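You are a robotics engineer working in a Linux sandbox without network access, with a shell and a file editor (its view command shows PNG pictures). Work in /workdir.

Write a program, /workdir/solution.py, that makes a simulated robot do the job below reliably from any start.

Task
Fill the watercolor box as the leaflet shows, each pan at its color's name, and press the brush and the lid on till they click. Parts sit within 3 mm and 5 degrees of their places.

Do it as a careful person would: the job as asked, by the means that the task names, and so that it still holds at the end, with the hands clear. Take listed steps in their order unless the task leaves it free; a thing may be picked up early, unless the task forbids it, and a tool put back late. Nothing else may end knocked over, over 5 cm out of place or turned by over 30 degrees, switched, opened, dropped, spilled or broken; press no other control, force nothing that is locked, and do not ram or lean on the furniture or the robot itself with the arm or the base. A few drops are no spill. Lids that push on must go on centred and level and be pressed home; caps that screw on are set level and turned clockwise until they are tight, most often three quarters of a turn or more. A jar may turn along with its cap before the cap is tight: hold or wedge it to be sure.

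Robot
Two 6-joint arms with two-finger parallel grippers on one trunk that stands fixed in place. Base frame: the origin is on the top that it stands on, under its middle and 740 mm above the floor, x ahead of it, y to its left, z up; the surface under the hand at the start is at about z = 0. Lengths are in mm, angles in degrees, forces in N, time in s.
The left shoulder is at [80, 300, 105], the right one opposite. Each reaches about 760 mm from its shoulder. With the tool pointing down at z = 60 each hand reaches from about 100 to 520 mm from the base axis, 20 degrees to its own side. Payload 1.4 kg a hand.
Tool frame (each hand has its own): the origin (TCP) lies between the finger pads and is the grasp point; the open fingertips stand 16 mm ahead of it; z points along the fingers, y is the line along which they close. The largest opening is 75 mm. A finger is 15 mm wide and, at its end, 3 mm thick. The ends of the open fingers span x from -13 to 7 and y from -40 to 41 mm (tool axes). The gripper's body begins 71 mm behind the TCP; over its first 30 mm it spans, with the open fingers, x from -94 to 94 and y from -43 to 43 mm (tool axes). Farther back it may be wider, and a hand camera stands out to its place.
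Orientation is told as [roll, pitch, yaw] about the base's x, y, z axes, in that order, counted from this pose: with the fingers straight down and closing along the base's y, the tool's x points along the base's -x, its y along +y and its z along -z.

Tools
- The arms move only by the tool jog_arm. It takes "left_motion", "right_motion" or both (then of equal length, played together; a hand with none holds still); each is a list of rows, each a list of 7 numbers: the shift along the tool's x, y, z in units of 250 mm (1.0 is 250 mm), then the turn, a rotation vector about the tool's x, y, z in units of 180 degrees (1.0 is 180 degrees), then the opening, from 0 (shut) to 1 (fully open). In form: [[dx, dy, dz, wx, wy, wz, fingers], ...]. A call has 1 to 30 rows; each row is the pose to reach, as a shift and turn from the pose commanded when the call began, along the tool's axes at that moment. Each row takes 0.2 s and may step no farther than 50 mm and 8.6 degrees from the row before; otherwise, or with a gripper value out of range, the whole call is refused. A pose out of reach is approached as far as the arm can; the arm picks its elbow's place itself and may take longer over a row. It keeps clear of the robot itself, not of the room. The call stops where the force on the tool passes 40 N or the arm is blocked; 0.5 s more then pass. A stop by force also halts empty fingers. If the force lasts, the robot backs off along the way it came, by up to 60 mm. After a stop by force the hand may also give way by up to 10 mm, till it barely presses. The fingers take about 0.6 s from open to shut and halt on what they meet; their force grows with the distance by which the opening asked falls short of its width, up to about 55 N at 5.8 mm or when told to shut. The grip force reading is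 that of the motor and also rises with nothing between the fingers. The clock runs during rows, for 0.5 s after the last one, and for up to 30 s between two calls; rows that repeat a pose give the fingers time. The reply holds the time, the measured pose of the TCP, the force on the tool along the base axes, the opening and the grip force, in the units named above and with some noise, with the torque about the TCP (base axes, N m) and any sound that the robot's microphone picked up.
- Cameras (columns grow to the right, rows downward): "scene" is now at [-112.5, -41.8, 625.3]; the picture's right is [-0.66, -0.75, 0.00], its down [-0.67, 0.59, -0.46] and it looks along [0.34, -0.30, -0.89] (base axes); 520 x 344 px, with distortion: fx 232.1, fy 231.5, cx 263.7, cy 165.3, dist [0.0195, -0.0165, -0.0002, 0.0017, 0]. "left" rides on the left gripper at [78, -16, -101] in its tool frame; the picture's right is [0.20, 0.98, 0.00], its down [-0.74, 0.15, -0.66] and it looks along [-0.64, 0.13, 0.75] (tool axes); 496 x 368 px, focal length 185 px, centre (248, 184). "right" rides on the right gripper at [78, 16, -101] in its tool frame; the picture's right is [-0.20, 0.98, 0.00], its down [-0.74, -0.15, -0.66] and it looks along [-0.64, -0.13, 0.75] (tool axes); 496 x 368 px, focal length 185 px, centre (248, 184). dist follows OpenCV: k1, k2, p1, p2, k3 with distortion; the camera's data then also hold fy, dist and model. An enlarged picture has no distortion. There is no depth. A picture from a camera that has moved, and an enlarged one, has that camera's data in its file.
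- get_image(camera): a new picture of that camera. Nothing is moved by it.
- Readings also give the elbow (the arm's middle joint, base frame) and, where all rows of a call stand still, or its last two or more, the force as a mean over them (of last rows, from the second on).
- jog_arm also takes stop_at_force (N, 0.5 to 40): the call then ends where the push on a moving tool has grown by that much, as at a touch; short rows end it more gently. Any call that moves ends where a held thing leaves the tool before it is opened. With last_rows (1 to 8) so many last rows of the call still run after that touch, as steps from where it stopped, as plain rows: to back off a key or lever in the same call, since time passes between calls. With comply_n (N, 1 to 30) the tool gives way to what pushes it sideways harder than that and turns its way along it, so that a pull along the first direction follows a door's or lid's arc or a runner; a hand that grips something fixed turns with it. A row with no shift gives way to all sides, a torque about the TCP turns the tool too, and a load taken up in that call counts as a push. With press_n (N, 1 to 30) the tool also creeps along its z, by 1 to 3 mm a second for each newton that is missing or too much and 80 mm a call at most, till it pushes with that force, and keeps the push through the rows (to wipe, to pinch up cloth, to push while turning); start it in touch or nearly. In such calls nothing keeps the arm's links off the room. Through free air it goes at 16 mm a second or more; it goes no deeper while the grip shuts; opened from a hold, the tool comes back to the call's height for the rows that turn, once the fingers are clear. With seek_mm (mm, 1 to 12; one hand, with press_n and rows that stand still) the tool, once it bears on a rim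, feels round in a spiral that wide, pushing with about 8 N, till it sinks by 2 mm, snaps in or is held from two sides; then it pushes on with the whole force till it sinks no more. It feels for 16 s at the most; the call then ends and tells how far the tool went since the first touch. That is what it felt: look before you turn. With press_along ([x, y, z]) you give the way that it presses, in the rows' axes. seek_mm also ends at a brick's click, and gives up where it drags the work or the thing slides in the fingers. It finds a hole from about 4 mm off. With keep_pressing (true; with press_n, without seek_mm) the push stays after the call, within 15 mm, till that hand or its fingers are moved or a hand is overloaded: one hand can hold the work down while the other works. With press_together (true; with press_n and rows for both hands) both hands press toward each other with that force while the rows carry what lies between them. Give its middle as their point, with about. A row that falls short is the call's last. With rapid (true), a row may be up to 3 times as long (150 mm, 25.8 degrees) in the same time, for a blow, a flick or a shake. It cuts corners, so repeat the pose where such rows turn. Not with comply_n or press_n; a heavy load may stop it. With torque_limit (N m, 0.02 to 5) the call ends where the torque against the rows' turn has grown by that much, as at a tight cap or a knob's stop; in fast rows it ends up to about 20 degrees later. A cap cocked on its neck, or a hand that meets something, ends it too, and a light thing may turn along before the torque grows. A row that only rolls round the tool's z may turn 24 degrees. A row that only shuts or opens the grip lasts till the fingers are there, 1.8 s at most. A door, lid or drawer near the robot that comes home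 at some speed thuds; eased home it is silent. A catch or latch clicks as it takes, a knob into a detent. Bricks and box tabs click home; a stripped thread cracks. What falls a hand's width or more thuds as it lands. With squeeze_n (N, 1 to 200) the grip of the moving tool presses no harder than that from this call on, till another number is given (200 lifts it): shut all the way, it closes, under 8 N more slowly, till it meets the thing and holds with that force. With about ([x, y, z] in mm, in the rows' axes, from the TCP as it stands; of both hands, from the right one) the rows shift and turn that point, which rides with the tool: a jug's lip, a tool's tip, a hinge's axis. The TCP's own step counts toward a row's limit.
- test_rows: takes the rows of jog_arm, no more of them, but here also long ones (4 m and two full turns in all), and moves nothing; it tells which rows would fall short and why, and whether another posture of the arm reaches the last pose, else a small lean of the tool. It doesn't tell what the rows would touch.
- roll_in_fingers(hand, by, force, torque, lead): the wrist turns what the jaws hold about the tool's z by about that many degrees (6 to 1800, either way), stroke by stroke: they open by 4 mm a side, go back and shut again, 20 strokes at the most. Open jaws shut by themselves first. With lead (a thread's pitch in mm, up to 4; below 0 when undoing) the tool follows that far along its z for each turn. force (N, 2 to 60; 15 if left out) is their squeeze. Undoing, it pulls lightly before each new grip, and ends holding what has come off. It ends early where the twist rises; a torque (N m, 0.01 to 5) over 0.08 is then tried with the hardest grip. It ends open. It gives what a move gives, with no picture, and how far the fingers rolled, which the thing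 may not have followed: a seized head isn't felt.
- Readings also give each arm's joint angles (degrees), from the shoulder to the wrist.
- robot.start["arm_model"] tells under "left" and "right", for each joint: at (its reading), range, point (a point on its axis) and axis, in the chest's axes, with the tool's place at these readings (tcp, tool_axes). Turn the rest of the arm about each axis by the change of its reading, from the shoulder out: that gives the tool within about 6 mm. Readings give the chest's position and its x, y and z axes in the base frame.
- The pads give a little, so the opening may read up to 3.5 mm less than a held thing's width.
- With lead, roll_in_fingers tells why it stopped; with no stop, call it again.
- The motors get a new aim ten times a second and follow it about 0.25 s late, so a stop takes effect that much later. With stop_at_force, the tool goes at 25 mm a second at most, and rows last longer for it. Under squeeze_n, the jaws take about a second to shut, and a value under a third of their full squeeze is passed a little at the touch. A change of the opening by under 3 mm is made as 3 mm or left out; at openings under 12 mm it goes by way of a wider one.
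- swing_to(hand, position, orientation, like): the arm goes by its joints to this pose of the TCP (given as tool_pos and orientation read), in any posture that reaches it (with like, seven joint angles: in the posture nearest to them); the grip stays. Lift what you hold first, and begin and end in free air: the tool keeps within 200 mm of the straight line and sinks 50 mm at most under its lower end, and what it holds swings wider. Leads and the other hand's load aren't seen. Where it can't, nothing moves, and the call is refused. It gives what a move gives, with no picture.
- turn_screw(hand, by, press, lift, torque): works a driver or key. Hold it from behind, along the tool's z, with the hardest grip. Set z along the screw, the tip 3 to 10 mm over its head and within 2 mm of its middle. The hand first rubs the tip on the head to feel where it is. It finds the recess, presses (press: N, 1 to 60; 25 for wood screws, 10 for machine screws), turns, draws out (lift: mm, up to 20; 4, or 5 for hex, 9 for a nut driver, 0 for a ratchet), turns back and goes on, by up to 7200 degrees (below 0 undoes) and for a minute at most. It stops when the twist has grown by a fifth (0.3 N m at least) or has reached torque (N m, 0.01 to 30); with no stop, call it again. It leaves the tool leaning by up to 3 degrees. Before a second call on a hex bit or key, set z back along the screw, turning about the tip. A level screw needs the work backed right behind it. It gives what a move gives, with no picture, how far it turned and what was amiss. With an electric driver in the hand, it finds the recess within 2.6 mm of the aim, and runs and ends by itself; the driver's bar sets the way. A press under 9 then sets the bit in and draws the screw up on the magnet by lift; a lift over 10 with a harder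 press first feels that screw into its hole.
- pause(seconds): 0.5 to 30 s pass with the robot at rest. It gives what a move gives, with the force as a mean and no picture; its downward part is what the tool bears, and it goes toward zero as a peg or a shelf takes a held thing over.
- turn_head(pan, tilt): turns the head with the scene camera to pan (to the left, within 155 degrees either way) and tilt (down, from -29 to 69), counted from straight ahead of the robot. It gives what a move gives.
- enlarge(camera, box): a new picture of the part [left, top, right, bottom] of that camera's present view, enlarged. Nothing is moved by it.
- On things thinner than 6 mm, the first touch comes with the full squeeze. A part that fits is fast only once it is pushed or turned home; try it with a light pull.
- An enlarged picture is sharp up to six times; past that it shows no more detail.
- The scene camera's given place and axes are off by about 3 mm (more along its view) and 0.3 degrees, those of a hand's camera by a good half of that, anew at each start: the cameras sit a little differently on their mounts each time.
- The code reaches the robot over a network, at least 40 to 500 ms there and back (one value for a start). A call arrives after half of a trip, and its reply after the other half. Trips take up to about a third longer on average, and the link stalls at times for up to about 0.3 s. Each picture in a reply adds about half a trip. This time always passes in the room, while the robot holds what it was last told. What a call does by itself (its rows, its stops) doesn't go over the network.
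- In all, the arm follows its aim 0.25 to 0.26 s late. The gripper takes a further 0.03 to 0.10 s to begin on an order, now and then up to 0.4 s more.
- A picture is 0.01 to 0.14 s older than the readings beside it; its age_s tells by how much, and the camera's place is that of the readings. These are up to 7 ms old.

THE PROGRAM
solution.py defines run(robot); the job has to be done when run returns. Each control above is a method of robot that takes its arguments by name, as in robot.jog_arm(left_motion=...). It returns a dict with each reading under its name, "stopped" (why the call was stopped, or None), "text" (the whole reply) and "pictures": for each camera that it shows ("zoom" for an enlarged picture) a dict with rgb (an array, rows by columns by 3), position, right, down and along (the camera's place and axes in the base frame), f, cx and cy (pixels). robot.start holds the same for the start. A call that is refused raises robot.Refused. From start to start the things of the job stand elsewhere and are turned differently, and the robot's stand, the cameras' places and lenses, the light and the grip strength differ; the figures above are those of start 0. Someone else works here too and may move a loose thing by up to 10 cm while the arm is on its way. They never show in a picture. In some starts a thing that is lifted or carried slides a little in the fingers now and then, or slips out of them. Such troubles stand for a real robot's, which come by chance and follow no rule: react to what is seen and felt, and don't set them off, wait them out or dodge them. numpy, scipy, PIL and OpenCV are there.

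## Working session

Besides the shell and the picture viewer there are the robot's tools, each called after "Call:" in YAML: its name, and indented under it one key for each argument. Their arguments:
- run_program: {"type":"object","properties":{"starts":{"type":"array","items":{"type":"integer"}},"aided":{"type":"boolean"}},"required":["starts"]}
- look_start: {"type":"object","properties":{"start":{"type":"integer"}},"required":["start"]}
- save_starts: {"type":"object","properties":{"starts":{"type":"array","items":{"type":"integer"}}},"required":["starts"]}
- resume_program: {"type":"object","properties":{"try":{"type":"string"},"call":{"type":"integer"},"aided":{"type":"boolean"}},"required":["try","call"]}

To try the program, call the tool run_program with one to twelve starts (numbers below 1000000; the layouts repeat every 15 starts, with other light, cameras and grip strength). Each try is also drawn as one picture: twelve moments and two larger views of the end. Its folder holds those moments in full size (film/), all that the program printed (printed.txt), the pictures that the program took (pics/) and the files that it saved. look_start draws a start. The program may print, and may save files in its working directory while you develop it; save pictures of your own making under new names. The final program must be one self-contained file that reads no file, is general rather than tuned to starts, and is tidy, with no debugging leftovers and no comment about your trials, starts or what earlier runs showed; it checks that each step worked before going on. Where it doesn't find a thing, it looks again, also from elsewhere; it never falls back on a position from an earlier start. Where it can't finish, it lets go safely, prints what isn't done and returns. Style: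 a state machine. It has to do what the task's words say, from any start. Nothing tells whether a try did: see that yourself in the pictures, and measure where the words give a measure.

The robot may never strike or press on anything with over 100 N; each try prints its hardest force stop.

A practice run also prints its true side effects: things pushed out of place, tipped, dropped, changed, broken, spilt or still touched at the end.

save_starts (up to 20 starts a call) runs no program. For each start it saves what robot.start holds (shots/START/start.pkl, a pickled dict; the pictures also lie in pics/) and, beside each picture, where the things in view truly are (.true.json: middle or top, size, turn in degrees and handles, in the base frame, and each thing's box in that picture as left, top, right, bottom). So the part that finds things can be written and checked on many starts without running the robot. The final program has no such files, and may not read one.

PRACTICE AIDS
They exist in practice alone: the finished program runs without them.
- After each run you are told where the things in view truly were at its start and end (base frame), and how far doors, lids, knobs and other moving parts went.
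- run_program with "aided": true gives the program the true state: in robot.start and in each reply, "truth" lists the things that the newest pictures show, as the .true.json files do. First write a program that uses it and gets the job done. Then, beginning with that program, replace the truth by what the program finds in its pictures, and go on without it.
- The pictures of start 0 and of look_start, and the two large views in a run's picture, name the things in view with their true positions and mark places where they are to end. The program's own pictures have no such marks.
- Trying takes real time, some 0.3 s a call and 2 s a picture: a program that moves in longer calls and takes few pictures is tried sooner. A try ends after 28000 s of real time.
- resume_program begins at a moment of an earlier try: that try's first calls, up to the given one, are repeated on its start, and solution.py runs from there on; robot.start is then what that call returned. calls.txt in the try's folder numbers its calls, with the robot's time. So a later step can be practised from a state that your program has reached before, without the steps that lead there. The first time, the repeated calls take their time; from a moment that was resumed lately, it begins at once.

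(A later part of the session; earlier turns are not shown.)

```bash
cd /workdir; cat src/p9_job.py
```

```text
# ---------------------------------------------------------------------------------------------
# The job
# ---------------------------------------------------------------------------------------------

class Job:
    """The state machine. Each state is a method that returns the next one, or None at the end."""

    TRIES = 8  # troubles with one part before it is given up
    STROKES = 14  # of the fingertips on a lid that lies too far off
    STEPS = 450  # states before the whole job is given up

    def __init__(self, robot):
        self.bench = Bench(Listener(robot))
        self.part = self.plan = self.arm = None  # what is being worked on, how and by which arm
        self.frame = None  # the tray's pose as the working arm's camera last saw it
        self.strokes = 0
        self.shoved = False  # the leaflet has been pushed back
        self.postponed = set()  # parts that no hand gets at until something else has been moved

    def run(self):
        state = self.survey
        for _ in range(self.STEPS):
            try:
                state = state()
            except (Trouble, ValueError, self.bench.robot.Refused) as trouble:
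                print(f"{self.part.name if self.part else 'survey'}: {trouble}")
                state = self.recover
            if state is None:
                break
        self.finish()

    # States: finding and planning

    def survey(self):
        """Look at the bench, once before the arms move and once when they are out of the way."""
        bench, things = self.bench, [self.bench.tray, *self.bench.parts]
        for _ in range(2):
            picture = bench.overview()
            bench.find_leaflet()
            for thing in things:
                thing.lost = True
            bench.search(*picture)
            for arm in bench.arms:
                arm.find_fingertips()
                bench.park(arm)
        for thing in things:
            thing.lost = thing.pose is None
        if any(thing.lost for thing in things):
            bench.find(*things)
        return self.choose

    def choose(self):
        latched = self.bench.latched()
        for part in latched[self.bench.robot.catches:]:
            part.done = False  # its catch was heard to let go
        left = [part for part in self.bench.parts if not part.done]
        self.part = next((part for part in left
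                          if part.tries < self.TRIES and part not in self.postponed), None)
        if self.part is None or self.part.kind == "lid" and len(left) > 1:
            return None
        if self.bench.tray.lost:
            return self.find
        propped = self.bench.leaflet.pose[2, 3] > 15  # its foot lies on something
        if self.part.pose is None and not self.shoved and (propped or self.part.tries > 3):
            return self.shove
        return self.find if self.part.lost else self.prepare

    def find(self):
        if not self.bench.find(self.bench.tray, self.part):
            self.part.missed.clear()
            self.part.tries += 2
            raise Trouble("it, or the tray, is nowhere to be seen")
        return self.prepare

    def prepare(self):
        """Choose the hand and the grip. A tray that lies awkwardly is drawn nearer first.

        If the lid will need the tray's place, that is done before the brush is in the way.
        """
        bench, tray, lid = self.bench, self.bench.tray, self.bench.parts[-1]
        self.plan = plan_to_seat(bench, self.part, self.arm)
        if (self.plan is None and self.part is lid and self.strokes < self.STROKES
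                and plan_to_pull(bench, lid) is not None):
            return self.drag
        awkward = self.plan is None or self.part is not lid and stretch_to(tray.pose) > 400
        if self.part.kind == "brush" and lid.pose is not None:
            awkward |= stretch_to(lid.pose) > 570
        if awkward and tray.tries + tray.moves < 7:
            drawing = plan_to_draw_in(bench, self.arm)
            if drawing is not None:
                self.part, self.plan = tray, drawing
        if self.plan is None:
            self.postponed.add(self.part)
            close_by = gaps(self.part.middle, 0, blocks_of("leaflet", bench.leaflet.pose)) < 35
            return self.shove if close_by and not self.shoved else self.choose
        self.arm, taught = self.plan.arm, self.plan.arm.taught
        bench.take(self.arm)
        return self.reach if taught else self.choose

    # States: taking a thing

    def reach(self):
        """Bring the open hand over the thing and measure where that lies."""
        bench, arm, part, plan = self.bench, self.arm, self.part, self.plan
        planned = part.pose
        tool = planned @ plan.twin @ plan.grip.tool
        lookout = approach(tool, part.kind)[0]
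        part.barred.append((arm.hand, tool))  # should there be no way, or nothing show from there
        if not bench.go(arm, [arm.posture_for(lookout)], plan.grip.width + 14):
            raise Trouble("there is no free way to it")
        if np.linalg.norm((arm.pose - lookout)[:3, 3]) > 10:
            arm.slide(lookout, step=7)
        arm.find_fingertips()
        self.check_place(arm)
        part.barred.pop()
        off = motion_of(inverse(planned) @ part.pose)
        return self.grasp if np.linalg.norm(off[:3]) < 7 and abs(off[5]) < 10 else self.choose

    def grasp(self):
        arm, part, plan = self.arm, self.part, self.plan
        tool = part.pose @ plan.twin @ plan.grip.tool
        if arm.arrive(approach(tool, part.kind)[1], 2.5) > 5 or arm.arrive(tool, 1.7) > 4:
            part.barred.append((arm.hand, tool))
            raise Trouble("the fingers did not get down beside it")
        arm.set_fingers(0, squeeze_n=40 if part.kind in POCKETS else 55)
        arm.load, arm.held = part, inverse(plan.grip.tool)
        self.check_hold()
        if part.kind == "tray":
            return self.draw_in
        self.bench.see_load(arm, plan)
        arm.slide(*approach(arm.pose, part.kind)[::-1])
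        self.check_hold()
        return self.carry

    def carry(self):
        bench, arm, part = self.bench, self.arm, self.part
        self.frame = bench.tray.pose
        if not bench.go(arm, [arm.posture_for(approach(self.tool_at(np.eye(4)), part.kind)[0])]):
            raise Trouble("there is no free way to carry it")
        self.measure(learn=True)
        if self.plan.spot is not None and not bench.see_bare(arm, self.plan.spot):
            raise Trouble("something lies where it was to be set down")
        arm.slide(approach(self.tool_at(np.eye(4)), part.kind)[1])
        if self.plan.spot is not None:
            return self.set_down
        return {"brush": self.clip, "lid": self.close}.get(part.kind, self.insert)

    def set_down(self):
        self.arm.slide(self.tool_at(shift(z=-1.5)), step=6)
        self.let_go()
        self.part.moves += 1
        self.bench.put(self.part, self.plan.spot)
        self.bench.see(self.arm, self.part)
        return self.choose

    # States: seating a part

    def insert(self):
        """Lower a part into its pocket; if it rests on the rim, dip it in by a corner."""
        arm, part = self.arm, self.part
        way = np.array([shift(z=z) for z in np.linspace(DECK - FLOOR + 2.5, -2, 5)])
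        for attempt in range(5):
            if attempt:
                arm.slide(shift(z=7) @ arm.pose)
                ways = [corner_first(part.kind, heading) for heading in (45, 135, 225, 315)]
                room, balls = self.bench.room(arm, part), hand_balls(arm.hand, round(arm.width + 1))
                ways.sort(key=lambda way: -room.left_at(
                    arm.posture_for(self.tool_at(way[::3])), balls).min())
                way = ways[(attempt - 1) % 2]
            self.align(way[0])
            arm.trace(self.tool_at(way))
            if sits(part.kind, nudge(self.measure())):
                return self.release
        raise Trouble("it does not go into its pocket")

    def clip(self):
        """Lower the brush into its clips and press it till it clicks."""
        for along in (0, 0, 1, -1):
            self.align(shift(along, 0, 14))
            self.arm.slide(self.tool_at(shift(along, 0, 2)), step=2.5)
            if self.measure()[2] < 4.5:
                for force in (12, 18):
                    self.press(self.tool_at(shift(along, 0, -0.5)), force)
                if not self.clicked() and self.measure()[2] < 3.5:
                    return self.tamp
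            if self.clicked() or self.lift(8):
                return self.release
        raise Trouble("it does not go down into its clips")

    def tamp(self):
        """Leave the brush lying in its clips, and press on its back with the shut fingertips."""
        bench, arm, part, plan = self.bench, self.arm, self.part, self.plan
        self.let_go()
        part.pose = bench.tray.pose @ part.seat
        arm.set_fingers(0)
        tool = plan.goal_twin @ plan.grip.tool
        tool[:3, 3] = (0, 0, BRUSH_RADIUS + 5.5 * abs(tool[2, 0])) - FINGER_REACH * tool[:3, 2]
        for force in (12, 18, 24):
            for _ in range(2):
                arm.arrive(shift(z=6) @ self.frame @ part.seat @ tool, 0.8)
                self.frame = self.tray_frame()
            arm.slide(self.frame @ part.seat @ tool, step=2.5)
            self.press(self.frame @ part.seat @ tool, force)
            part.done = self.clicked()
            if part.done:
                self.back_off()
                return self.choose
        raise Trouble("it does not click into its clips")

    def close(self):
        """Set the lid on the tray and press it home."""
        arm = self.arm
        for attempt in range(4):
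            self.align(shift(z=22))
            self.align(shift(z=10))
            arm.slide(self.tool_at(shift(z=2)), step=2.5)
            self.press(self.tool_at(np.eye(4)), 22)
            if not self.clicked():
                arm.play([arm.read_pose] * 3, press_n=20, seek_mm=4 + attempt,
                         press_along=(-arm.pose[2, :3]).tolist())
            if self.clicked() or self.lift(15):
                return self.release
        raise Trouble("it does not click shut")

    def release(self):
        self.let_go()
        self.part.pose = self.bench.tray.pose @ self.part.seat
        self.part.done = self.part.kind in LATCHED
        return self.choose if self.part.done else self.check

    def check(self):
        """Look whether the part sits in its pocket; in doubt, also from elsewhere."""
        bench, arm, part = self.bench, self.arm, self.part
        for rolls in (None, (40, -40, 0)):
            if rolls is not None:
                bench.go(arm, vantages(bench.room(arm), part.middle, 70, rolls), OPENING)
            fit = bench.see_seated(arm, part)
            if fit is not None and fit.share > 0.55 and sits(part.kind, fit.pose):
                part.done = True
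                return self.choose
        if fit is None:
            part.done = bench.tray.lost = True
            raise Trouble("the tray does not show")
        part.pose, part.lost = part.pose @ fit.pose, fit.share <= 0.55
        raise Trouble("it does not sit in its place")

    # States: bringing things within reach

    def shove(self):
        """Push the leaflet back a little, since the part may lie under its edge."""
        bench, stroke = self.bench, plan_to_shove(self.bench)
        self.shoved = True
        if stroke is None:
            return self.choose
        self.point_at(stroke)
        arm, pushed = stroke.arm, shift(*stroke.way) @ stroke.tool
        arm.arrive(stroke.tool, 3)
        arm.slide(pushed, step=4)
        bench.leaflet.pose = shift(*stroke.way / 2) @ levelled(bench.leaflet.pose)
        arm.slide(shift(z=15) @ stroke.tool)
        bench.park(arm)
        bench.overview()
        bench.leaflet_merit = 0.3
        bench.find_leaflet()
        self.postponed.clear()
        return self.choose

    def draw_in(self):
        """Slide the tray, which is held by an end stop, toward the robot."""
        arm, tray = self.arm, self.bench.tray
        tray.moves, tray.lost = tray.moves + 1, True
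        arm.slide(shift(*(self.plan.spot - tray.pose)[:3, 3]) @ arm.pose, step=8)
        self.bench.put(tray, levelled(arm.load_pose))
        self.let_go()
        self.bench.tray_is_rough = True
        self.check_place(arm)
        return self.choose

    def drag(self):
        """Pull the lid nearer with the shut fingertips, after a look from where they start."""
        bench, lid = self.bench, self.part
        for looked in (False, True):
            stroke = plan_to_pull(bench, lid)
            if stroke is None:
                raise Trouble("no hand gets at it")
            arm = stroke.arm
            self.point_at(stroke)
            if not looked:
                arm.rest()
                bench.see(arm, lid) or bench.see(arm, lid, 35)
        arm.arrive(shift(z=12) @ stroke.tool, 3)
        self.strokes += 1
        lid.lost, lid.missed = True, []
        lid.barred.append((arm.hand, stroke.tool))  # should the lid stay where it is
        arm.play(stroke.rows())
        self.back_off()
        return self.choose

    # States: troubles

    def recover(self):
        """Get the hands free. What is still held is taken elsewhere."""
        arm, part = self.arm, self.part
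        if part is None:
            return None
        part.tries += 1
        if part.tries > 2 * self.TRIES:
            return None
        if arm is not None and arm.load is not None:
            if self.clicked():
                return self.release
            if self.holding() and part.kind != "tray":
                return self.reroute
            return self.retrieve
        self.back_off()
        return self.choose

    def retrieve(self):
        """Look for a thing that has left the fingers, first right under them."""
        bench, arm, part = self.bench, self.arm, self.part
        fallen = levelled(arm.load_pose)
        part.lost, arm.load = True, None
        arm.set_fingers(arm.width + 8)
        self.back_off()
        if part.kind in POCKETS:
            part.pose = shift(z=DECK * (gaps(fallen[:3, 3], 0, bench.deck()) < 1)) @ fallen
            bench.see_astray(arm, part)
        return self.choose

    def reroute(self):
        """Choose a new goal for the held part: its seat if the tray was moved, else the table."""
        bench, arm, part = self.bench, self.arm, self.part
        self.back_off()
        spots = [None] if bench.tray.lost and bench.find(bench.tray) else []
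        room, balls = bench.room(arm, part), hand_balls(arm.hand, round(arm.width + 5))
        places = resting_places(bench, part, [arm])
        if self.plan.spot is not None:
            places.sort(key=lambda place: apart(place, self.plan.spot) < 30)
        for spot in spots + places + [shift(z=4) @ place for place in places]:
            goal = bench.tray.pose @ part.seat if spot is None else spot
            tools = goal @ twins(part.kind) @ inverse(arm.held)
            costs = room.cost_of(np.array([tools, *approach(tools, part.kind)]), balls, 0.3)
            if costs.min() < np.inf:
                self.plan.spot, self.plan.goal_twin = spot, twins(part.kind)[costs.argmin()]
                return self.carry
        return self.put_back

    def put_back(self):
        """Lower the held part where it was taken, or else where it is, and let go at the touch."""
        arm, part, plan = self.arm, self.part, self.plan
        taken = part.pose @ plan.twin @ plan.grip.tool
        self.bench.go(arm, [arm.posture_for(shift(z=50) @ taken)])
        down = shift(z=min(taken[2, 3] - arm.pose[2, 3], 0)) @ arm.read_pose
        arm.play(between(arm.read_pose, down, 5), stop_at_force=25)
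        self.let_go()
        return self.choose

    def finish(self):
        """Put back anything that is still held, get the hands clear and tell what is not done."""
        try:
            if self.arm is not None and self.arm.load is not None:
                self.put_back()
            self.bench.park(*self.bench.arms)
        except (Trouble, ValueError, self.bench.robot.Refused) as trouble:
            print(f"the hands could not be parked: {trouble}")
        left = [part.name for part in self.bench.parts if not part.done]
        print("Not done: " + ", ".join(left) if left else "The box is filled and closed.")

    # What the states share

    def holding(self):
        return abs(self.arm.width + 1 - self.plan.grip.width) < 4

    def check_hold(self):
        if not self.holding():
            raise Trouble("the fingers do not hold it")

    def check_place(self, arm):
        """Measure the thing from where the hand is; if it is gone, look around for it."""
        bench, part = self.bench, self.part
        if not (bench.see(arm, part) or bench.see(arm, part, 35) or bench.see_astray(arm, part)):
            part.lost = True
            if part is not bench.tray:
                part.missed.append(part.pose)
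                bench.search(*bench.hand_picture(arm))
            raise Trouble("it is not where it was")

    def point_at(self, stroke):
        """Bring the shut fingers over the start of a stroke."""
        self.arm = arm = stroke.arm
        self.bench.take(arm)
        arm.set_fingers(0)
        if not self.bench.go(arm, [arm.posture_for(stroke.hover)]):
            self.part.barred.append((arm.hand, stroke.tool))
            raise Trouble("there is no free way for the fingertips")

    def tool_at(self, offset):
        """The tool's pose that puts the part at this offset from its goal."""
        goal = self.frame @ self.part.seat if self.plan.spot is None else self.plan.spot
        return goal @ offset @ self.plan.goal_twin @ inverse(self.arm.held)

    def tray_frame(self, learn=False):
        frame = self.bench.see_tray(self.arm, learn)
        if frame is None:
            self.bench.tray.lost = True
            raise Trouble("the tray does not show")
        return frame

    def measure(self, learn=False, load=True):
        """Look at the tray and at the held part; gives the part's offset from its goal."""
        bench, arm, seating = self.bench, self.arm, self.plan.spot is None
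        self.check_hold()
        if seating:
            self.frame = self.tray_frame(learn)
        if load and not bench.see_load(arm, self.plan) and seating and self.part.kind == "pan":
            raise Trouble("it does not show in the fingers")
        twin = self.plan.goal_twin
        return motion_of(twin @ inverse(self.tool_at(np.eye(4)) @ arm.held)
                         @ arm.load_pose @ inverse(twin))

    def align(self, offset):
        """Bring the part to this offset from its goal, look by look."""
        for look in range(4):
            self.arm.slide(self.tool_at(offset))
            off = self.measure(load=look == 0) - motion_of(offset)
            if abs(off[:2]).max() < 0.35 and abs(off[2]) < 2 and abs(off[5]) < 0.45:
                break

    def clicked(self):
        """Whether a catch has taken the part that is being worked on."""
        return (self.part.kind in LATCHED
                and self.bench.robot.catches > len(self.bench.latched()))

    def press(self, tool, force):
        """Unless the part has clicked, push down with the tool at this pose and ease off.

        A slight push is kept up, since a catch lets go again at a slight pull.
        """
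        if not self.clicked():
            pushes = force * np.r_[np.linspace(0, 1, 9), 1, 1, 0.6, 0.3, 0.1]
            self.arm.play(self.arm.bearing([tool] * len(pushes), np.outer(pushes, (0, 0, -1))))

    def lift(self, height):
        """Lift the part for another try. Should it click only now, set it back and tell so."""
        down = self.arm.pose
        self.arm.slide(shift(z=height) @ down)
        if self.clicked():
            self.arm.slide(down)
        return self.clicked()

    def let_go(self):
        arm, tight = self.arm, self.plan.spot is None and self.part.kind != "lid"
        arm.set_fingers(arm.width + (5 if tight else 12))
        arm.load = None
        self.postponed.clear()
        arm.slide(*approach(arm.pose, self.part.kind)[::-1])

    def back_off(self):
        """Lift each hand that is down among the things."""
        for arm in self.bench.arms:
            low = 75 - (arm.pose if arm.load is None else arm.load_pose @ shift(z=20))[2, 3]
            if low > 0:
                up = shift(z=min(low, 25)) @ arm.read_pose
                arm.play(between(arm.read_pose, up, 10) + between(up, up @ shift(z=-20), 10))


def run(robot):
    Job(robot).run()
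```

```bash
cd /workdir; cat src/p7_bench.py; cat dev/faults.py; cat dev/log.py
```

```text
# ---------------------------------------------------------------------------------------------
# The bench: what is known of the things on it, and the ways to look at them
# ---------------------------------------------------------------------------------------------

AREA = ((-60, -900), (920, 900))  # the corners of the part of the table that is searched
ZOOMS = {"brush": 1.5, "lid": 2.0}  # for a close look; smaller parts take more

# Doubts in the pose of a thing
LEVEL = (3, 3, 0.3, 0.3, 0.3, 3)  # that is taken to stand level,
LOOSE = (5, 5, 3, 1, 1, 3)  # that is seen from an arm whose errors are not quite known,
UNTAUGHT = np.array([14, 14, 12, 2.5, 2.5, 3])  # or not known at all,
SHIFTED = np.array([14, 14, 1.5, 0.5, 0.5, 3])  # that may have been pushed along the table,
GRIPPED = np.array([3, 0.4, 2.5, 0.6, 4, 0.6])  # that was just gripped,
HELD = np.array([1, 0.4, 0.8, 0.4, 1.5, 0.4])  # that was seen in the grip.


class Bench:
    def __init__(self, robot):
        self.robot = robot
        self.arms = [Arm(robot, hand) for hand in SIDE]
        self.tray, self.leaflet, self.rest = (Thing(k, k) for k in ("tray", "leaflet", "rest"))
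        self.parts = job_parts()
        self.leaflet_merit = -1.0  # how well the leaflet showed when its pose was taken
        self.tray_is_rough = False  # it was found anew, and not yet measured from close by
        self.overviews = []  # the head camera's latest pictures, each with its mask
        self.footholds = [pose[:2, 3] for pose in (np.eye(4), *map(arm_base, SIDE))]

    def blocks(self, *skip):
        return [block for thing in (self.tray, self.leaflet, self.rest, *self.parts)
                if thing.pose is not None and thing not in skip
                for block in blocks_of(thing.kind, thing.pose)]

    def deck(self):
        return blocks_of("tray", self.tray.pose)[:1]

    def box(self):
        """The blocks of the tray and of the parts that are in it."""
        return [block for thing in (self.tray, *self.seated())
                for block in blocks_of(thing.kind, thing.pose)]

    def seated(self):
        return [part for part in self.parts if part.done]

    def latched(self):
        return [part for part in self.seated() if part.kind in LATCHED]

    def other(self, arm):
        return self.arms[1 - self.arms.index(arm)]

    def room(self, arm, *skip, other=None):
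        """The room that an arm has; other is the posture of the second arm, if not its present."""
        middles, radii = self.other(arm).balls(other)
        return Room(arm, self.blocks(*skip),
                    (np.vstack([middles, POLE_BALLS[:, :3]]), np.r_[radii, POLE_BALLS[:, 3]]))

    def put(self, thing, pose, measured=False):
        """Note a thing's pose; the brush's rest, and what lies in the tray, go along with it."""
        thing.pose, thing.lost = pose, False
        sides = [np.linspace(-h, h, 2 + int(h / 18)) for h in BLOCKS[thing.kind][0][1][:2]]
        self.footholds += list(carry(pose, grid(*sides, (0,)))[:, :2])
        on_rest = thing.kind == "brush" and abs(pose[2, 3] - BRUSH_AXIS) < 3
        if on_rest and (measured or not thing.tries):
            self.rest.pose = levelled(pose) @ shift(-3)
        for part in self.seated() if thing is self.tray else ():
            part.pose = pose @ part.seat

    # Moving through free air

    def go(self, arm, postures, opening=None):
        """Take an arm to the first of these postures that it can get to; tells whether it did."""
        balls = hand_balls(arm.hand, round(max(arm.width, opening or 0)))
        if arm.load is not None:
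            balls = np.vstack([balls, load_balls(arm.load.kind, arm.held)])
        room = self.room(arm, arm.load)
        for margin, posture in itertools.product((20 if arm.looks > 1 else 30, 10), postures[:6]):
            way = room.route(posture, balls, margin)
            if way is not None:
                arm.follow(way, opening)
                return True
        return False

    def park(self, *arms, swing=0.0):
        for arm in arms:
            posture = np.r_[swing * SIDE[arm.hand], PARKED[1:]]
            if abs(arm.joints - posture).max() > 8:
                self.go(arm, [posture])

    def take(self, arm):
        """Make this the working arm: park the other, and learn its errors from the tray."""
        self.park(self.other(arm))
        if arm.taught:
            return
        tray, known = self.tray, self.tray.pose
        for rolls in ((0, 30, -30), (70, 50, 30), (-70, -50, -30)):
            arm.find_fingertips()
            if self.go(arm, vantages(self.room(arm), tray.middle, 110, rolls), OPENING):
                self.see_tray(arm, learn=True)
        arm.taught = True
        if arm.looks < 3 or np.linalg.norm(arm.errors / ERROR_SPREADS) > 5:
            tray.lost = True
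            if not self.find(tray) or apart(tray.pose, known) > 10:
                arm.forget()
                raise Trouble("the tray was moved while an arm learned from it")

    def visit(self, point):
        """Bring a hand's camera over a point; gives that arm, or None if neither gets there."""
        for arm in self.arms[::1 if point[1] > 0 else -1]:
            if vantages(self.room(arm, other=PARKED), point, 150):
                self.take(arm)
                if self.go(arm, vantages(self.room(arm), point, 150), OPENING):
                    return arm
        return None

    # Searching

    def overview(self):
        """A sharp picture of all that the head camera sees, with its mask."""
        size = np.array(self.robot.start["pictures"]["scene"]["rgb"].shape[1::-1])
        boxes = [[int(edge) for edge in (*corner, *(corner + 0.4 * size))]
                 for corner in grid(*np.outer(size, (0, 0.3, 0.6)))]
        view = View.joined([View.of(self.robot.enlarge(camera="scene", box=box)["pictures"]["zoom"])
                            for box in boxes])
        self.overviews = self.overviews[-2:] + [(view, past_robot(view, self.arms))]
        return self.overviews[-1]

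    def find_leaflet(self):
        """Find the leaflet in the newest picture of the head camera."""
        fit = find_leaflet(*self.overviews[-1], (self.balls(*self.arms, margin=10), ()))
        if fit.merit > self.leaflet_merit:
            self.leaflet.pose, self.leaflet_merit = fit.pose, fit.merit

    def without_leaflet(self, view, free):
        corners = np.vstack([carry(LEAFLET_SHEET, grid((-210, 210), (0, LEAFLET_HEIGHT), (0,))),
                             grid((-210, 210), (190,), (0,))])
        edges = [a + (b - a) * share for a, b in itertools.combinations(corners, 2)
                 for share in np.linspace(0, 1, 12)]
        seen = carry(inverse(view.camera) @ self.leaflet.pose, edges)
        seen, free = seen[seen[:, 2] > 20], free.copy()
        if len(seen) > 2:
            cv2.fillConvexPoly(free, cv2.convexHull(view.pixels(seen).astype(np.int32)), 0)
        return free

    def search(self, view, free, arm=None):
        """Note where a picture, of the head camera or of this arm's, shows things that are lost."""
        middle, area, spread = (300, 0), AREA, LEVEL
        cover = self.balls(*self.arms, margin=5), ()
        if arm is not None:
            middle = view.on_level(view.show(carry(arm.pose, (0, 0, 100))), 0)[:2]
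            area, spread, cover = middle + np.array([[-190], [190]]), LOOSE, self.cover(arm)
        table = ground_colour(view, middle, 240, free)
        maps, free = features(view, table), self.without_leaflet(view, free)
        things = [self.tray, *self.parts]
        for pattern in PATTERNS:
            kind = pattern.kind
            lost = {thing.name: thing for thing in things if thing.kind == kind and thing.lost}
            if not lost or kind == "tray" and arm is not None:
                continue
            reach, twist = 4 if kind == "pan" else 12, 0.7 * pattern.yaws.step * (kind not in ROUND)
            fits = [settle(view, kind, pose, reach, twist, spread, cover, self.outline(kind))
                    for pose in likely_poses(view, maps, free, pattern, area)]
            for fit in sorted(fits, key=lambda found: -found.share):
                name = paint_of(view, fit.pose, table) if kind == "pan" else kind
                pose = levelled(fit.pose, BRUSH_AXIS * (kind == "brush"))
                known = [blocks_of(t.kind, t.pose)[0] for t in things if not t.lost]
                if (fit.share > pattern.share and fit.sight > 0.5 and name in lost
                        and (kind == "tray" or gaps(pose[:3, 3] + (0, 0, 10), 0, known) > 5)
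                        and all(apart(pose, miss) > 15 for miss in lost[name].missed)):
                    self.tray_is_rough |= kind == "tray" and any(a.looks for a in self.arms)
                    self.put(lost.pop(name), pose)
        view.layers.clear()

    def find(self, *things):
        """Look from more and more places until these things are found; tells whether they are."""
        for picture in self.pictures():
            self.search(*picture)
            if not any(thing.lost for thing in things):
                return True
        return False

    def pictures(self):
        """Pictures with their masks: past the arms, with the hands' cameras, then to the sides."""
        for swing in (0, 60):
            self.park(*self.arms, swing=swing)
            yield self.overview()
        self.park(*self.arms)
        for spot in () if self.tray.lost else self.blind_spots():
            arm = self.visit(spot)
            if arm is not None:
                yield self.hand_picture(arm)
        self.park(*self.arms)
        pan, tilt = (float(angle) for angle in self.robot.start["head pan, tilt"])
        for aside in (35, -35):
            self.robot.turn_head(pan=pan + aside, tilt=tilt)
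            picture = self.overview()
            self.robot.turn_head(pan=pan, tilt=tilt)
            yield picture

    def hand_picture(self, arm):
        view = arm.look()
        return view, past_robot(view, self.arms, 5), arm

    def blind_spots(self):
        """Where lost parts last were, and places near the things that the head camera can't see."""
        spots = grid(np.arange(40, 720, 20), np.arange(-760, 761, 20), (12,))
        for view, free in self.overviews:
            pixels = view.show(spots)
            seen = sample(self.without_leaflet(view, free), pixels) * view.holds(pixels)
            spots = spots[seen == 0]
        spots = spots[cdist(spots[:, :2], self.footholds[:3]).min(1) > 75]
        spots = spots[gaps(spots, 0, blocks_of("leaflet", self.leaflet.pose)) > 15]
        chosen = [part.middle for part in self.parts if part.lost and part.pose is not None]
        while len(spots) and len(chosen) < 8:
            chosen.append(spots[cdist(spots[:, :2], self.footholds[3:]).min(1).argmin()])
            spots = spots[np.linalg.norm(spots - chosen[-1], axis=1) > 130]
        return chosen

    # Places on the table

    def table_spots(self):
        """Places that surely lie on the table: between those at which something stood."""
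        spots = grid(np.arange(60, 800, 20), np.arange(-560, 561, 20), (0,))
        planes = ConvexHull(self.footholds).equations
        return spots[(spots[:, :2] @ planes[:, :2].T + planes[:, 2]).max(1) < 0]

    def bare_spots(self, radius):
        """Places round which the table showed bare, or held only things that are now elsewhere."""
        spots = self.table_spots()
        spots = spots[gaps(spots + (0, 0, 2), radius, self.blocks() + ROBOT_FEET) > 0]
        view, free = self.overviews[-1]
        bare = features(view, ground_colour(view, (300, 0), 240, free))["bare"] * free
        view.layers.clear()
        disc = np.vstack([loop(size * radius, (0, 0, 0), 6)[:, POINT] for size in (0.4, 1, 1.6, 2)])
        points = spots[:, None] + disc
        vacated = KDTree(self.footholds[3:]).query(points[..., :2])[0] < 28
        return spots[np.maximum(sample(bare, view.show(points)), vacated).mean(1) > 0.9]

    def slides(self, thing):
        """The poses to which the tray or the lid can slide on a straight line, nearest first."""
        ways = self.table_spots() - thing.pose[:3, 3] * (1, 1, 0)
        ways = ways[np.argsort(np.linalg.norm(ways, axis=1))]
        rim = carry(thing.pose, loop(2 * BLOCKS[thing.kind][0][1][:2], (0, 0, 2), 15)[:, POINT])
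        blocks = self.blocks(thing, *self.seated()) + ROBOT_FEET
        margin = min(20, gaps(rim, 0, blocks).min() - 3)
        for share in np.linspace(1, 0.1, 10):
            ways = ways[gaps(rim + share * ways[:, None], 0, blocks).min(1) > margin]
        return [shift(*way) @ thing.pose for way in ways]

    # Looking from close by

    def outline(self, kind):
        return tray_outline(self.parts) if kind == "tray" else OUTLINES[kind]

    def balls(self, *arms, margin=0.0):
        balls = np.vstack([np.c_[arm.balls()] for arm in arms])
        return balls[:, :3], balls[:, 3] + margin

    def cover(self, arm, blocks=()):
        """What may hide edges from an arm's camera: its hand, and these blocks."""
        middles, radii = self.balls(arm, margin=1)
        return (middles[20:], radii[20:]), blocks

    def see_tray(self, arm, learn=False):
        """The tray's pose as this arm's camera sees it, or None if it is not in its place."""
        tray, load, outline = self.tray, arm.load, self.outline("tray")
        cover = self.cover(arm, blocks_of(load.kind, arm.load_pose)[load.kind == "lid":]
                           if load is not None else ())
        inside = [block for part in self.seated() for block in opaque(part.kind, part.seat)]
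        eye = (inverse(tray.pose) @ arm.pose @ arm.mount)[:3, 3]
        outline = outline[~hidden(eye, outline[:, POINT], None, inside)]
        for _ in range(2):
            view = arm.look()
            fit = fit_outline(view, outline, tray.pose, (4, 4, 2, 0.7, 0.7, 1), 4, cover)
            if fit.share < 0.6 or arm.looks < 3:
                wide = hunt(view, outline, tray.pose, UNTAUGHT if arm.looks < 3 else SHIFTED, cover)
                fit = wide if wide.share > fit.share + 0.08 else fit
            off = apart(fit.pose, tray.pose)
            if (fit.share > (0.33 if off < 3 else 0.5) and fit.sight > 0.08
                    and (arm.looks < 3 or off < (22 if self.tray_is_rough else 12))):
                break
            arm.rest()
        else:
            return None
        if not learn:
            return fit.pose
        moved = arm.looks >= 3 and (self.tray_is_rough or off > 6)
        doubt = 60 if moved else 1.5
        seen = arm.learn(fit.pose, tray.pose, (doubt, doubt, 0.6, 0.2, 0.2, doubt / 4))
        if moved:
            self.put(tray, levelled(seen))
            self.tray_is_rough = False
        return seen

    def see(self, arm, thing, reach=12.0):
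        """Measure a thing that lies under the hand; tells whether it is there."""
        kind, known = thing.kind, thing.pose
        if kind == "tray":
            return self.see_tray(arm, learn=True) is not None
        if kind in POCKETS and (known[2, 3] > 4 or tilt_of(known) > 5):
            return False
        view = arm.look(carry(known, sights(kind)), ZOOMS.get(kind, 2 if reach > 20 else 3))
        guesses, spread = [known], LOOSE
        if kind == "brush":  # it may lie on its rest or on the table, and point either way
            guesses = [levelled(known, z) @ way for z in {known[2, 3], BRUSH_AXIS, BRUSH_RADIUS}
                       for way in (np.eye(4), flat(-39, 0, 180))]
            spread = (5, 5, 3 if reach > 20 else 0.5, 1, 1.5 if reach > 20 else 0.5, 3)
        fit = best_of(settle(view, kind, guess, reach, 5 * (kind not in ROUND), spread,
                             self.cover(arm)) for guess in guesses)
        seen = fit.pose
        if fit.share < 0.6 or fit.sight < 0.3 or not self.matches(view, thing, seen):
            return False
        if kind != "brush" and known[2, 3] < 4:
            doubt = 4 if arm.looks < 3 or apart(seen, known) < 10 else 100
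            seen = arm.learn(seen, levelled(known), np.hypot(
                2 * fit.spread, (doubt, doubt, 0.7, 1.5, 1.5, 100 if kind in ROUND else doubt)))
        height = min((guess[2, 3] for guess in guesses), key=lambda z: abs(z - seen[2, 3]))
        height += (seen[2, 3] - height) * (1 if kind in ("pan", "brush") else 0.5)
        self.put(thing, flat(*seen[:2, 3], yaw_of(known if kind in ROUND else seen), height), True)
        return True

    def matches(self, view, thing, pose):
        """Whether what shows at a pose can be this thing: a pan on the table by its paint."""
        return (thing.kind != "pan" or gaps(pose[:3, 3], 0, self.deck()) < 10
                or thing.name == paint_of(view, pose, ground_colour(view, pose[:3, 3], 50)))

    def fit_astray(self, arm, part, guess):
        """The fit of a small part near a guess, where it may lie tilted or on top of something."""
        kind, cover = part.kind, self.cover(arm, self.box())
        view = arm.look(carry(guess, sights(kind)), 2.5)
        fit = fit_outline(view, OUTLINES[kind], guess, (2, 2, 2, 3, 3, 2), 2.5, cover, LAYERS[kind])
        if fit.share < 0.8:
            taken = [other.middle for other in self.parts if other is not part and not other.lost]
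            elsewhere = rummage(view, kind, guess, cover, taken)
            fit = elsewhere if elsewhere.merit > fit.merit + 0.12 else fit
        fit.pose = max(fit.pose @ twins(kind), key=lambda pose: (pose * guess)[:3, :3].sum())
        fit.share *= fit.sight > 0.3 and self.matches(view, part, fit.pose)
        return fit

    def see_astray(self, arm, part):
        """Measure a part that does not stand on the table; tells whether it is there."""
        fit = self.fit_astray(arm, part, part.pose) if part.kind in POCKETS else None
        if fit is None or fit.share < 0.7:
            return False
        self.put(part, fit.pose)
        return True

    def see_bare(self, arm, spot):
        """Whether nothing shows on the table where the held part is to be set down."""
        view, pose = arm.look(), arm.load_pose
        size = 2 * BLOCKS[arm.load.kind][0][1][:2] + 30
        points = carry(levelled(spot), np.pad(patch(size, (0, 0), 2), ((0, 0), (0, 1))))
        cover = self.cover(arm, blocks_of(arm.load.kind, pose)[arm.load.kind == "lid":])
        points = points[~hidden(view.camera[:3, 3], points, *cover) & view.holds(view.show(points))]
        bare = features(view, ground_colour(view, spot[:3, 3], 80))["bare"]
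        points = points[sample(bare, view.show(points)) < 0.3]
        return (cdist(points, points) < 7).sum(1).max(initial=0) < 33

    def see_load(self, arm, plan):
        """Measure how the part lies in the fingers; tells whether it was seen there."""
        kind, grip, first = arm.load.kind, plan.grip, plan.hold is None
        layer, outline, cover = LAYERS[kind], OUTLINES[kind], self.cover(arm, self.box())
        view = arm.look(carry(arm.load_pose, sights(kind)), ZOOMS.get(kind, 3.5))
        order = [1, 0, 2, 4, 3, 5] if grip.crosswise else list(range(6))
        hold = Fit(arm.held, 0.9, 1, GRIPPED) if first else plan.hold
        fit = fit_outline(view, outline, arm.pose @ hold.pose, hold.spread[order], 3, cover, layer)
        if fit.share < hold.share - 0.1:  # it may have slid
            slips = grid(np.arange(-14, 14.1, 1.5), (0,), np.arange(-12, 5, 1.5), (0,),
                         np.arange(-24, 25, 4), (0,))[:, order]
            pivot = shift(*carry(grip.tool, (0, 0, 10)))
            poses = arm.pose @ inverse(grip.tool) @ pivot @ nudge(slips) @ inverse(pivot)
            contrasts = outline_contrast(view, outline[::1 + len(outline) // 100], poses, 3, layer)
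            slid = best_of(fit_outline(view, outline, pose, GRIPPED[order], 2, cover, layer)
                           for pose in poses[np.argsort(-contrasts)[:3]])
            if slid.share > fit.share + 0.13:
                fit, first = slid, True
        if fit.share < 0.55:
            return False
        arm.held = inverse(arm.pose) @ fit.pose
        if first:
            plan.hold = Fit(arm.held, min(fit.share, 0.9), fit.sight, HELD)
        return True

    def see_seated(self, arm, part):
        """The fit of a part that was let go of in its pocket, as an offset from its seat."""
        part.done = True
        frame = self.see_tray(arm)
        part.done = False
        if frame is None:
            return None
        fit = self.fit_astray(arm, part, frame @ part.seat)
        fit.pose = inverse(frame @ part.seat) @ fit.pose
        return fit
def SETUP(job):
    rng=np.random.default_rng(int(abs(sum(job.bench.robot.start['left_tool_pos']))*1000+abs(sum(job.bench.robot.start['right_tool_pos']))*77)%100000)
    rim={str(rng.choice(WARM_ROW+COOL_ROW)),str(rng.choice(['dish','cup','dish','cup','vial']))}
    drop={str(rng.choice(COOL_ROW))} if rng.random()<0.4 else set()
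    tamp=[rng.random()<0.6]
    log('FAULTS',rim,drop,tamp)
    insert,press,carry_=job.insert,job.press,job.carry
    def bad_insert():
        if job.part.name not in rim: return insert()
        rim.discard(job.part.name); a=rng.uniform(0,2*np.pi); r=rng.uniform(2.5,5); off=shift(r*np.cos(a),r*np.sin(a))
        log('  FAULT rim',job.part.name,off[:2,3])
        job.align(shift(z=8)@off); job.arm.slide(job.tool_at(shift(z=4.5)@off)); job.measure()
        return job.release
    def bad_carry():
        if job.part.name in drop:
            drop.discard(job.part.name); arm=job.arm; job.frame=job.bench.tray.pose
            follow=arm.follow
            def f(way,opening=None):
                del arm.follow; k=int(rng.integers(1,len(way)))
                follow(way[:k]); log('  FAULT drop',job.part.name,ps(arm.load_pose)); arm.set_fingers(arm.width+6); arm.set_fingers(0); follow(way[k:])
            arm.follow=f
        return carry_()
    def bad_press(tool,force):
        if tamp[0] and job.part.kind=='brush' and job.arm.load is not None: log('  FAULT no press'); return
        return press(tool,force)
    job.insert,job.press,job.carry=bad_insert,bad_press,bad_carry
import pickle,time,traceback,sys
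np.set_printoptions(suppress=True,linewidth=200,precision=1)
KEY={'vial':'amber vial','cup':'steel water cup','dish':'square mixing dish','brush':'travel brush','lid':'clear lid','tray':'watercolor tray','leaflet':'leaflet','rest':'brush rest'}
LOG=open('log.txt','w',buffering=1); DATA=[]; ST={'t':0,'n':0,'truth':{},'view':None,'t0':time.time(),'limit':3300}
def log(*a): print('%4d %5.0f'%(ST['n'],ST['t']),*a,file=LOG)
def pack(v): return (cv2.imencode('.jpg',v.rgb,[1,95])[1],(v.focal,*v.middle),v.camera)
class Spy:
    def __init__(s,robot):
        s.r=robot; s.start=dict(robot.start); s.Refused=robot.Refused
        if 'left' not in s.start.get('pictures',{}) or 'scene' not in s.start['pictures']:
            s.start=dict(robot.pause(seconds=0.5)); s.start['pictures']={}; ST['n']+=4
            for c in ('left','right','scene'): r=robot.get_image(camera=c); s.start['pictures'][c]=r['pictures'][c]; s.eat(r)
        s.eat(s.start)
    def eat(s,r):
        for t in r.get('truth') or []: ST['truth'][t['name']]=t
        ST['t']=r.get('t',ST['t']); ST.update({h:r[h+'_ft_force'] for h in SIDE if h+'_ft_force' in r})
        if r.get('stopped'): log('   STOP',r['stopped'][:110])
        for l in r.get('text','').splitlines():
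            if l.startswith('heard'): log('  ',l)
    def __getattr__(s,n):
        def f(**k):
            if time.time()-ST['t0']>ST['limit']: raise KeyError('real time is up')
            ST['n']+=1; r=getattr(s.r,n)(**k); s.eat(r); return r
        return f
def true(name): return ST['truth'].get(KEY.get(name,name+' paint pan'))
def tp(name):
    t=true(name)
    if t: return flat(t['centre'][0],t['centre'][1],t['yaw'],t['centre'][2] if name=='brush' else t['foot_top_z'][0])
def tstr(name):
    t=true(name); return f"true {t['centre']} yaw {t['yaw']} tilt {t['tilt']} z {t['foot_top_z']}" if t else ''
def trel(p):
    return motion_of(inverse(tp('tray')@p.seat)@tp(p.name))[:3] if p.seat is not None and true(p.name) and true('tray') else ''
def ps(p): return 'None' if p is None else '(%.0f,%.0f,%.1f|%.0f)'%(*p[:3,3],yaw_of(p))
def wrapm(cls,name,after=None,before=None):
    old=getattr(cls,name)
    def f(s,*a,**k):
        b=before(s,*a,**k) if before else None; r=old(s,*a,**k)
        if after: after(s,r,b,*a,**k)
        return r
    setattr(cls,name,f)
STATES='survey choose find prepare reach grasp carry set_down insert clip close release check draw_in drag recover reroute finish shove tamp retrieve put_back'.split()
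_fit=fit_outline; FITS=[]
def fit_outline(*a,**k):
    f=_fit(*a,**k); FITS.append(f); return f
def best():
    f=max(FITS,key=lambda f:f.share) if FITS else None; n=len(FITS); FITS.clear(); return '%.2f/%.2f/%d'%(f.share,f.sight,n) if f else '-'
def clear(*a,**k): FITS.clear()
for n in [n for n in STATES if hasattr(Job,n)]:
    wrapm(Job,n,before=lambda s,n=n:log(n.upper(),s.part.name if s.part else '',s.arm.hand if s.arm else ''))
def after_look(s,v,b,*a,**k): ST['view']=v; DATA.append((ST['n'],s.hand,pack(v),s.pose,s.width,s.held if s.load else None,{n:tp(n) for n in (ST['job'].part.name if ST['job'].part else 'lid','tray')}))
wrapm(Arm,'look',after_look)
wrapm(Arm,'find_fingertips',lambda s,r,b:FITS and log('  tips',s.hand,best(),motion_of(s.mount@inverse(s.told_mount))[:3]),clear)
wrapm(Bench,'overview',lambda s,r,b:DATA.append((ST['n'],'scene',pack(r[0]),{a.hand:a.joints for a in s.arms},dict(ST['truth']))))
wrapm(Bench,'find_leaflet',lambda s,r,b:log('  leaflet',ps(s.leaflet.pose),'%.2f tilt %.0f'%(s.leaflet_merit,tilt_of(s.leaflet.pose)),tstr('leaflet')))
wrapm(Bench,'search',lambda s,r,b,*a:log('  search',*[t.name[:4]+(':?' if t.lost else ':%.0f'%apart(t.pose,tp(t.name)) if true(t.name) else ps(t.pose)) for t in b]),lambda s,*a:[t for t in (s.tray,*s.parts) if t.lost])
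wrapm(Bench,'see_tray',lambda s,r,b,*a,**k:log('  tray',best(),None if r is None else motion_of(inverse(b)@r)),lambda s,*a,**k:(clear(),s.tray.pose)[1])
wrapm(Bench,'see',lambda s,r,b,arm,t,*a:log('  see',r,best(),ps(b),ps(t.pose),tstr(t.name)),lambda s,arm,t,*a:(clear(),t.pose)[1])
wrapm(Bench,'see_load',lambda s,r,b,arm,p:log('  load',r,best(),motion_of(p.grip.tool@arm.held),'w %.1f'%arm.width),clear)
wrapm(Bench,'see_seated',lambda s,r,b,arm,p:r and log('  seated %.2f'%r.share,motion_of(r.pose),trel(p),tstr(p.name)))
wrapm(Bench,'go',lambda s,r,b,arm,*a,**k:log('  go',arm.hand,r,arm.joints.round()))
wrapm(Job,'measure',lambda s,r,b,**k:log('  offset',r,'F',ST.get(s.arm.hand),trel(s.part)))
def logplan(f):
    def g(*a):
        p=f(*a)
        if p: log('  plan',p.arm.hand,'cost %.1f'%p.cost,'w',p.grip.width,'lean %.0f'%(180-tilt_of(p.grip.tool)),'tip',carry(p.grip.tool,(0,0,16)),'spot',ps(p.spot),'ASKEW'*bool(p.twin[2,3]))
        return p
    return g
plan_to_seat,plan_to_draw_in=logplan(plan_to_seat),logplan(plan_to_draw_in)
def logstroke(f):
    def g(bench,*a):
        t=f(bench,*a); lid=bench.parts[-1] if a else bench.leaflet
        if t: log('  stroke',f.__name__,t.way,f'{t.arm.hand} c{t.cost:.1f} at {carry(inverse(lid.pose)@t.tool,(0,0,16))} lean {180-tilt_of(t.tool):.0f} q {t.arm.posture_for(t.tool).round()}',tstr(lid.name))
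        return t
    return g
plan_to_pull,plan_to_shove=logstroke(plan_to_pull),logstroke(plan_to_shove)
_print=print
def print(*a,**k):
    if 'file' not in k: log('!!',*a)
    _print(*a,**k)
def run(robot):
    ST['t0']=time.time(); job=ST['job']=Job(Spy(robot))
    try:
        if 'STATE' in globals(): restore(job,pickle.loads(STATE))
        if 'SETUP' in globals(): SETUP(job)
        job.run()
    except Exception: print(traceback.format_exc())
    finally:
        pickle.dump(DATA,open('data.pkl','wb')); pickle.dump(SAVED,open('states.pkl','wb')); _print('real',round(time.time()-ST['t0']),'sim',round(ST['t']))
wrapm(Bench,'take',lambda s,r,b,arm:b or log('  taught',arm.hand,arm.looks,'%.1f'%np.linalg.norm(arm.errors/ERROR_SPREADS),arm.errors),lambda s,arm:arm.taught)
SAVED={}
def things(b): return [b.tray,b.leaflet,b.rest,*b.parts]
def snapshot(job):
    b=job.bench; import copy
    SAVED[ST['n']]=copy.deepcopy(dict(arms=[{k:v for k,v in vars(a).items() if k not in('robot','load','read_pose','joints','width')} for a in b.arms],things=[vars(t) for t in things(b)],
        bench={k:v for k,v in vars(b).items() if k in('leaflet_merit','tray_is_rough','footholds')},arm=job.arm and job.arm.hand,catches=b.robot.catches))
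def restore(job,S):
    b=job.bench
    for o,d in zip(b.arms+things(b)+[b],S['arms']+S['things']+[S['bench']]): vars(o).update(d)
    b.robot.catches=S['catches']; job.arm=next((a for a in b.arms if a.hand==S['arm']),None)
    def survey(): b.overview(); return job.choose
    job.survey=survey
wrapm(Job,'choose',before=snapshot)
wrapm(Bench,'fit_astray',lambda s,r,b,arm,p,g:len(FITS)>1 and log('  astray',best(),'%.2f'%r.share,ps(r.pose),'tilt %.0f'%tilt_of(r.pose),tstr(p.name)),clear)
wrapm(Bench,'see_bare',lambda s,r,b,*a:log('  bare',r))
```

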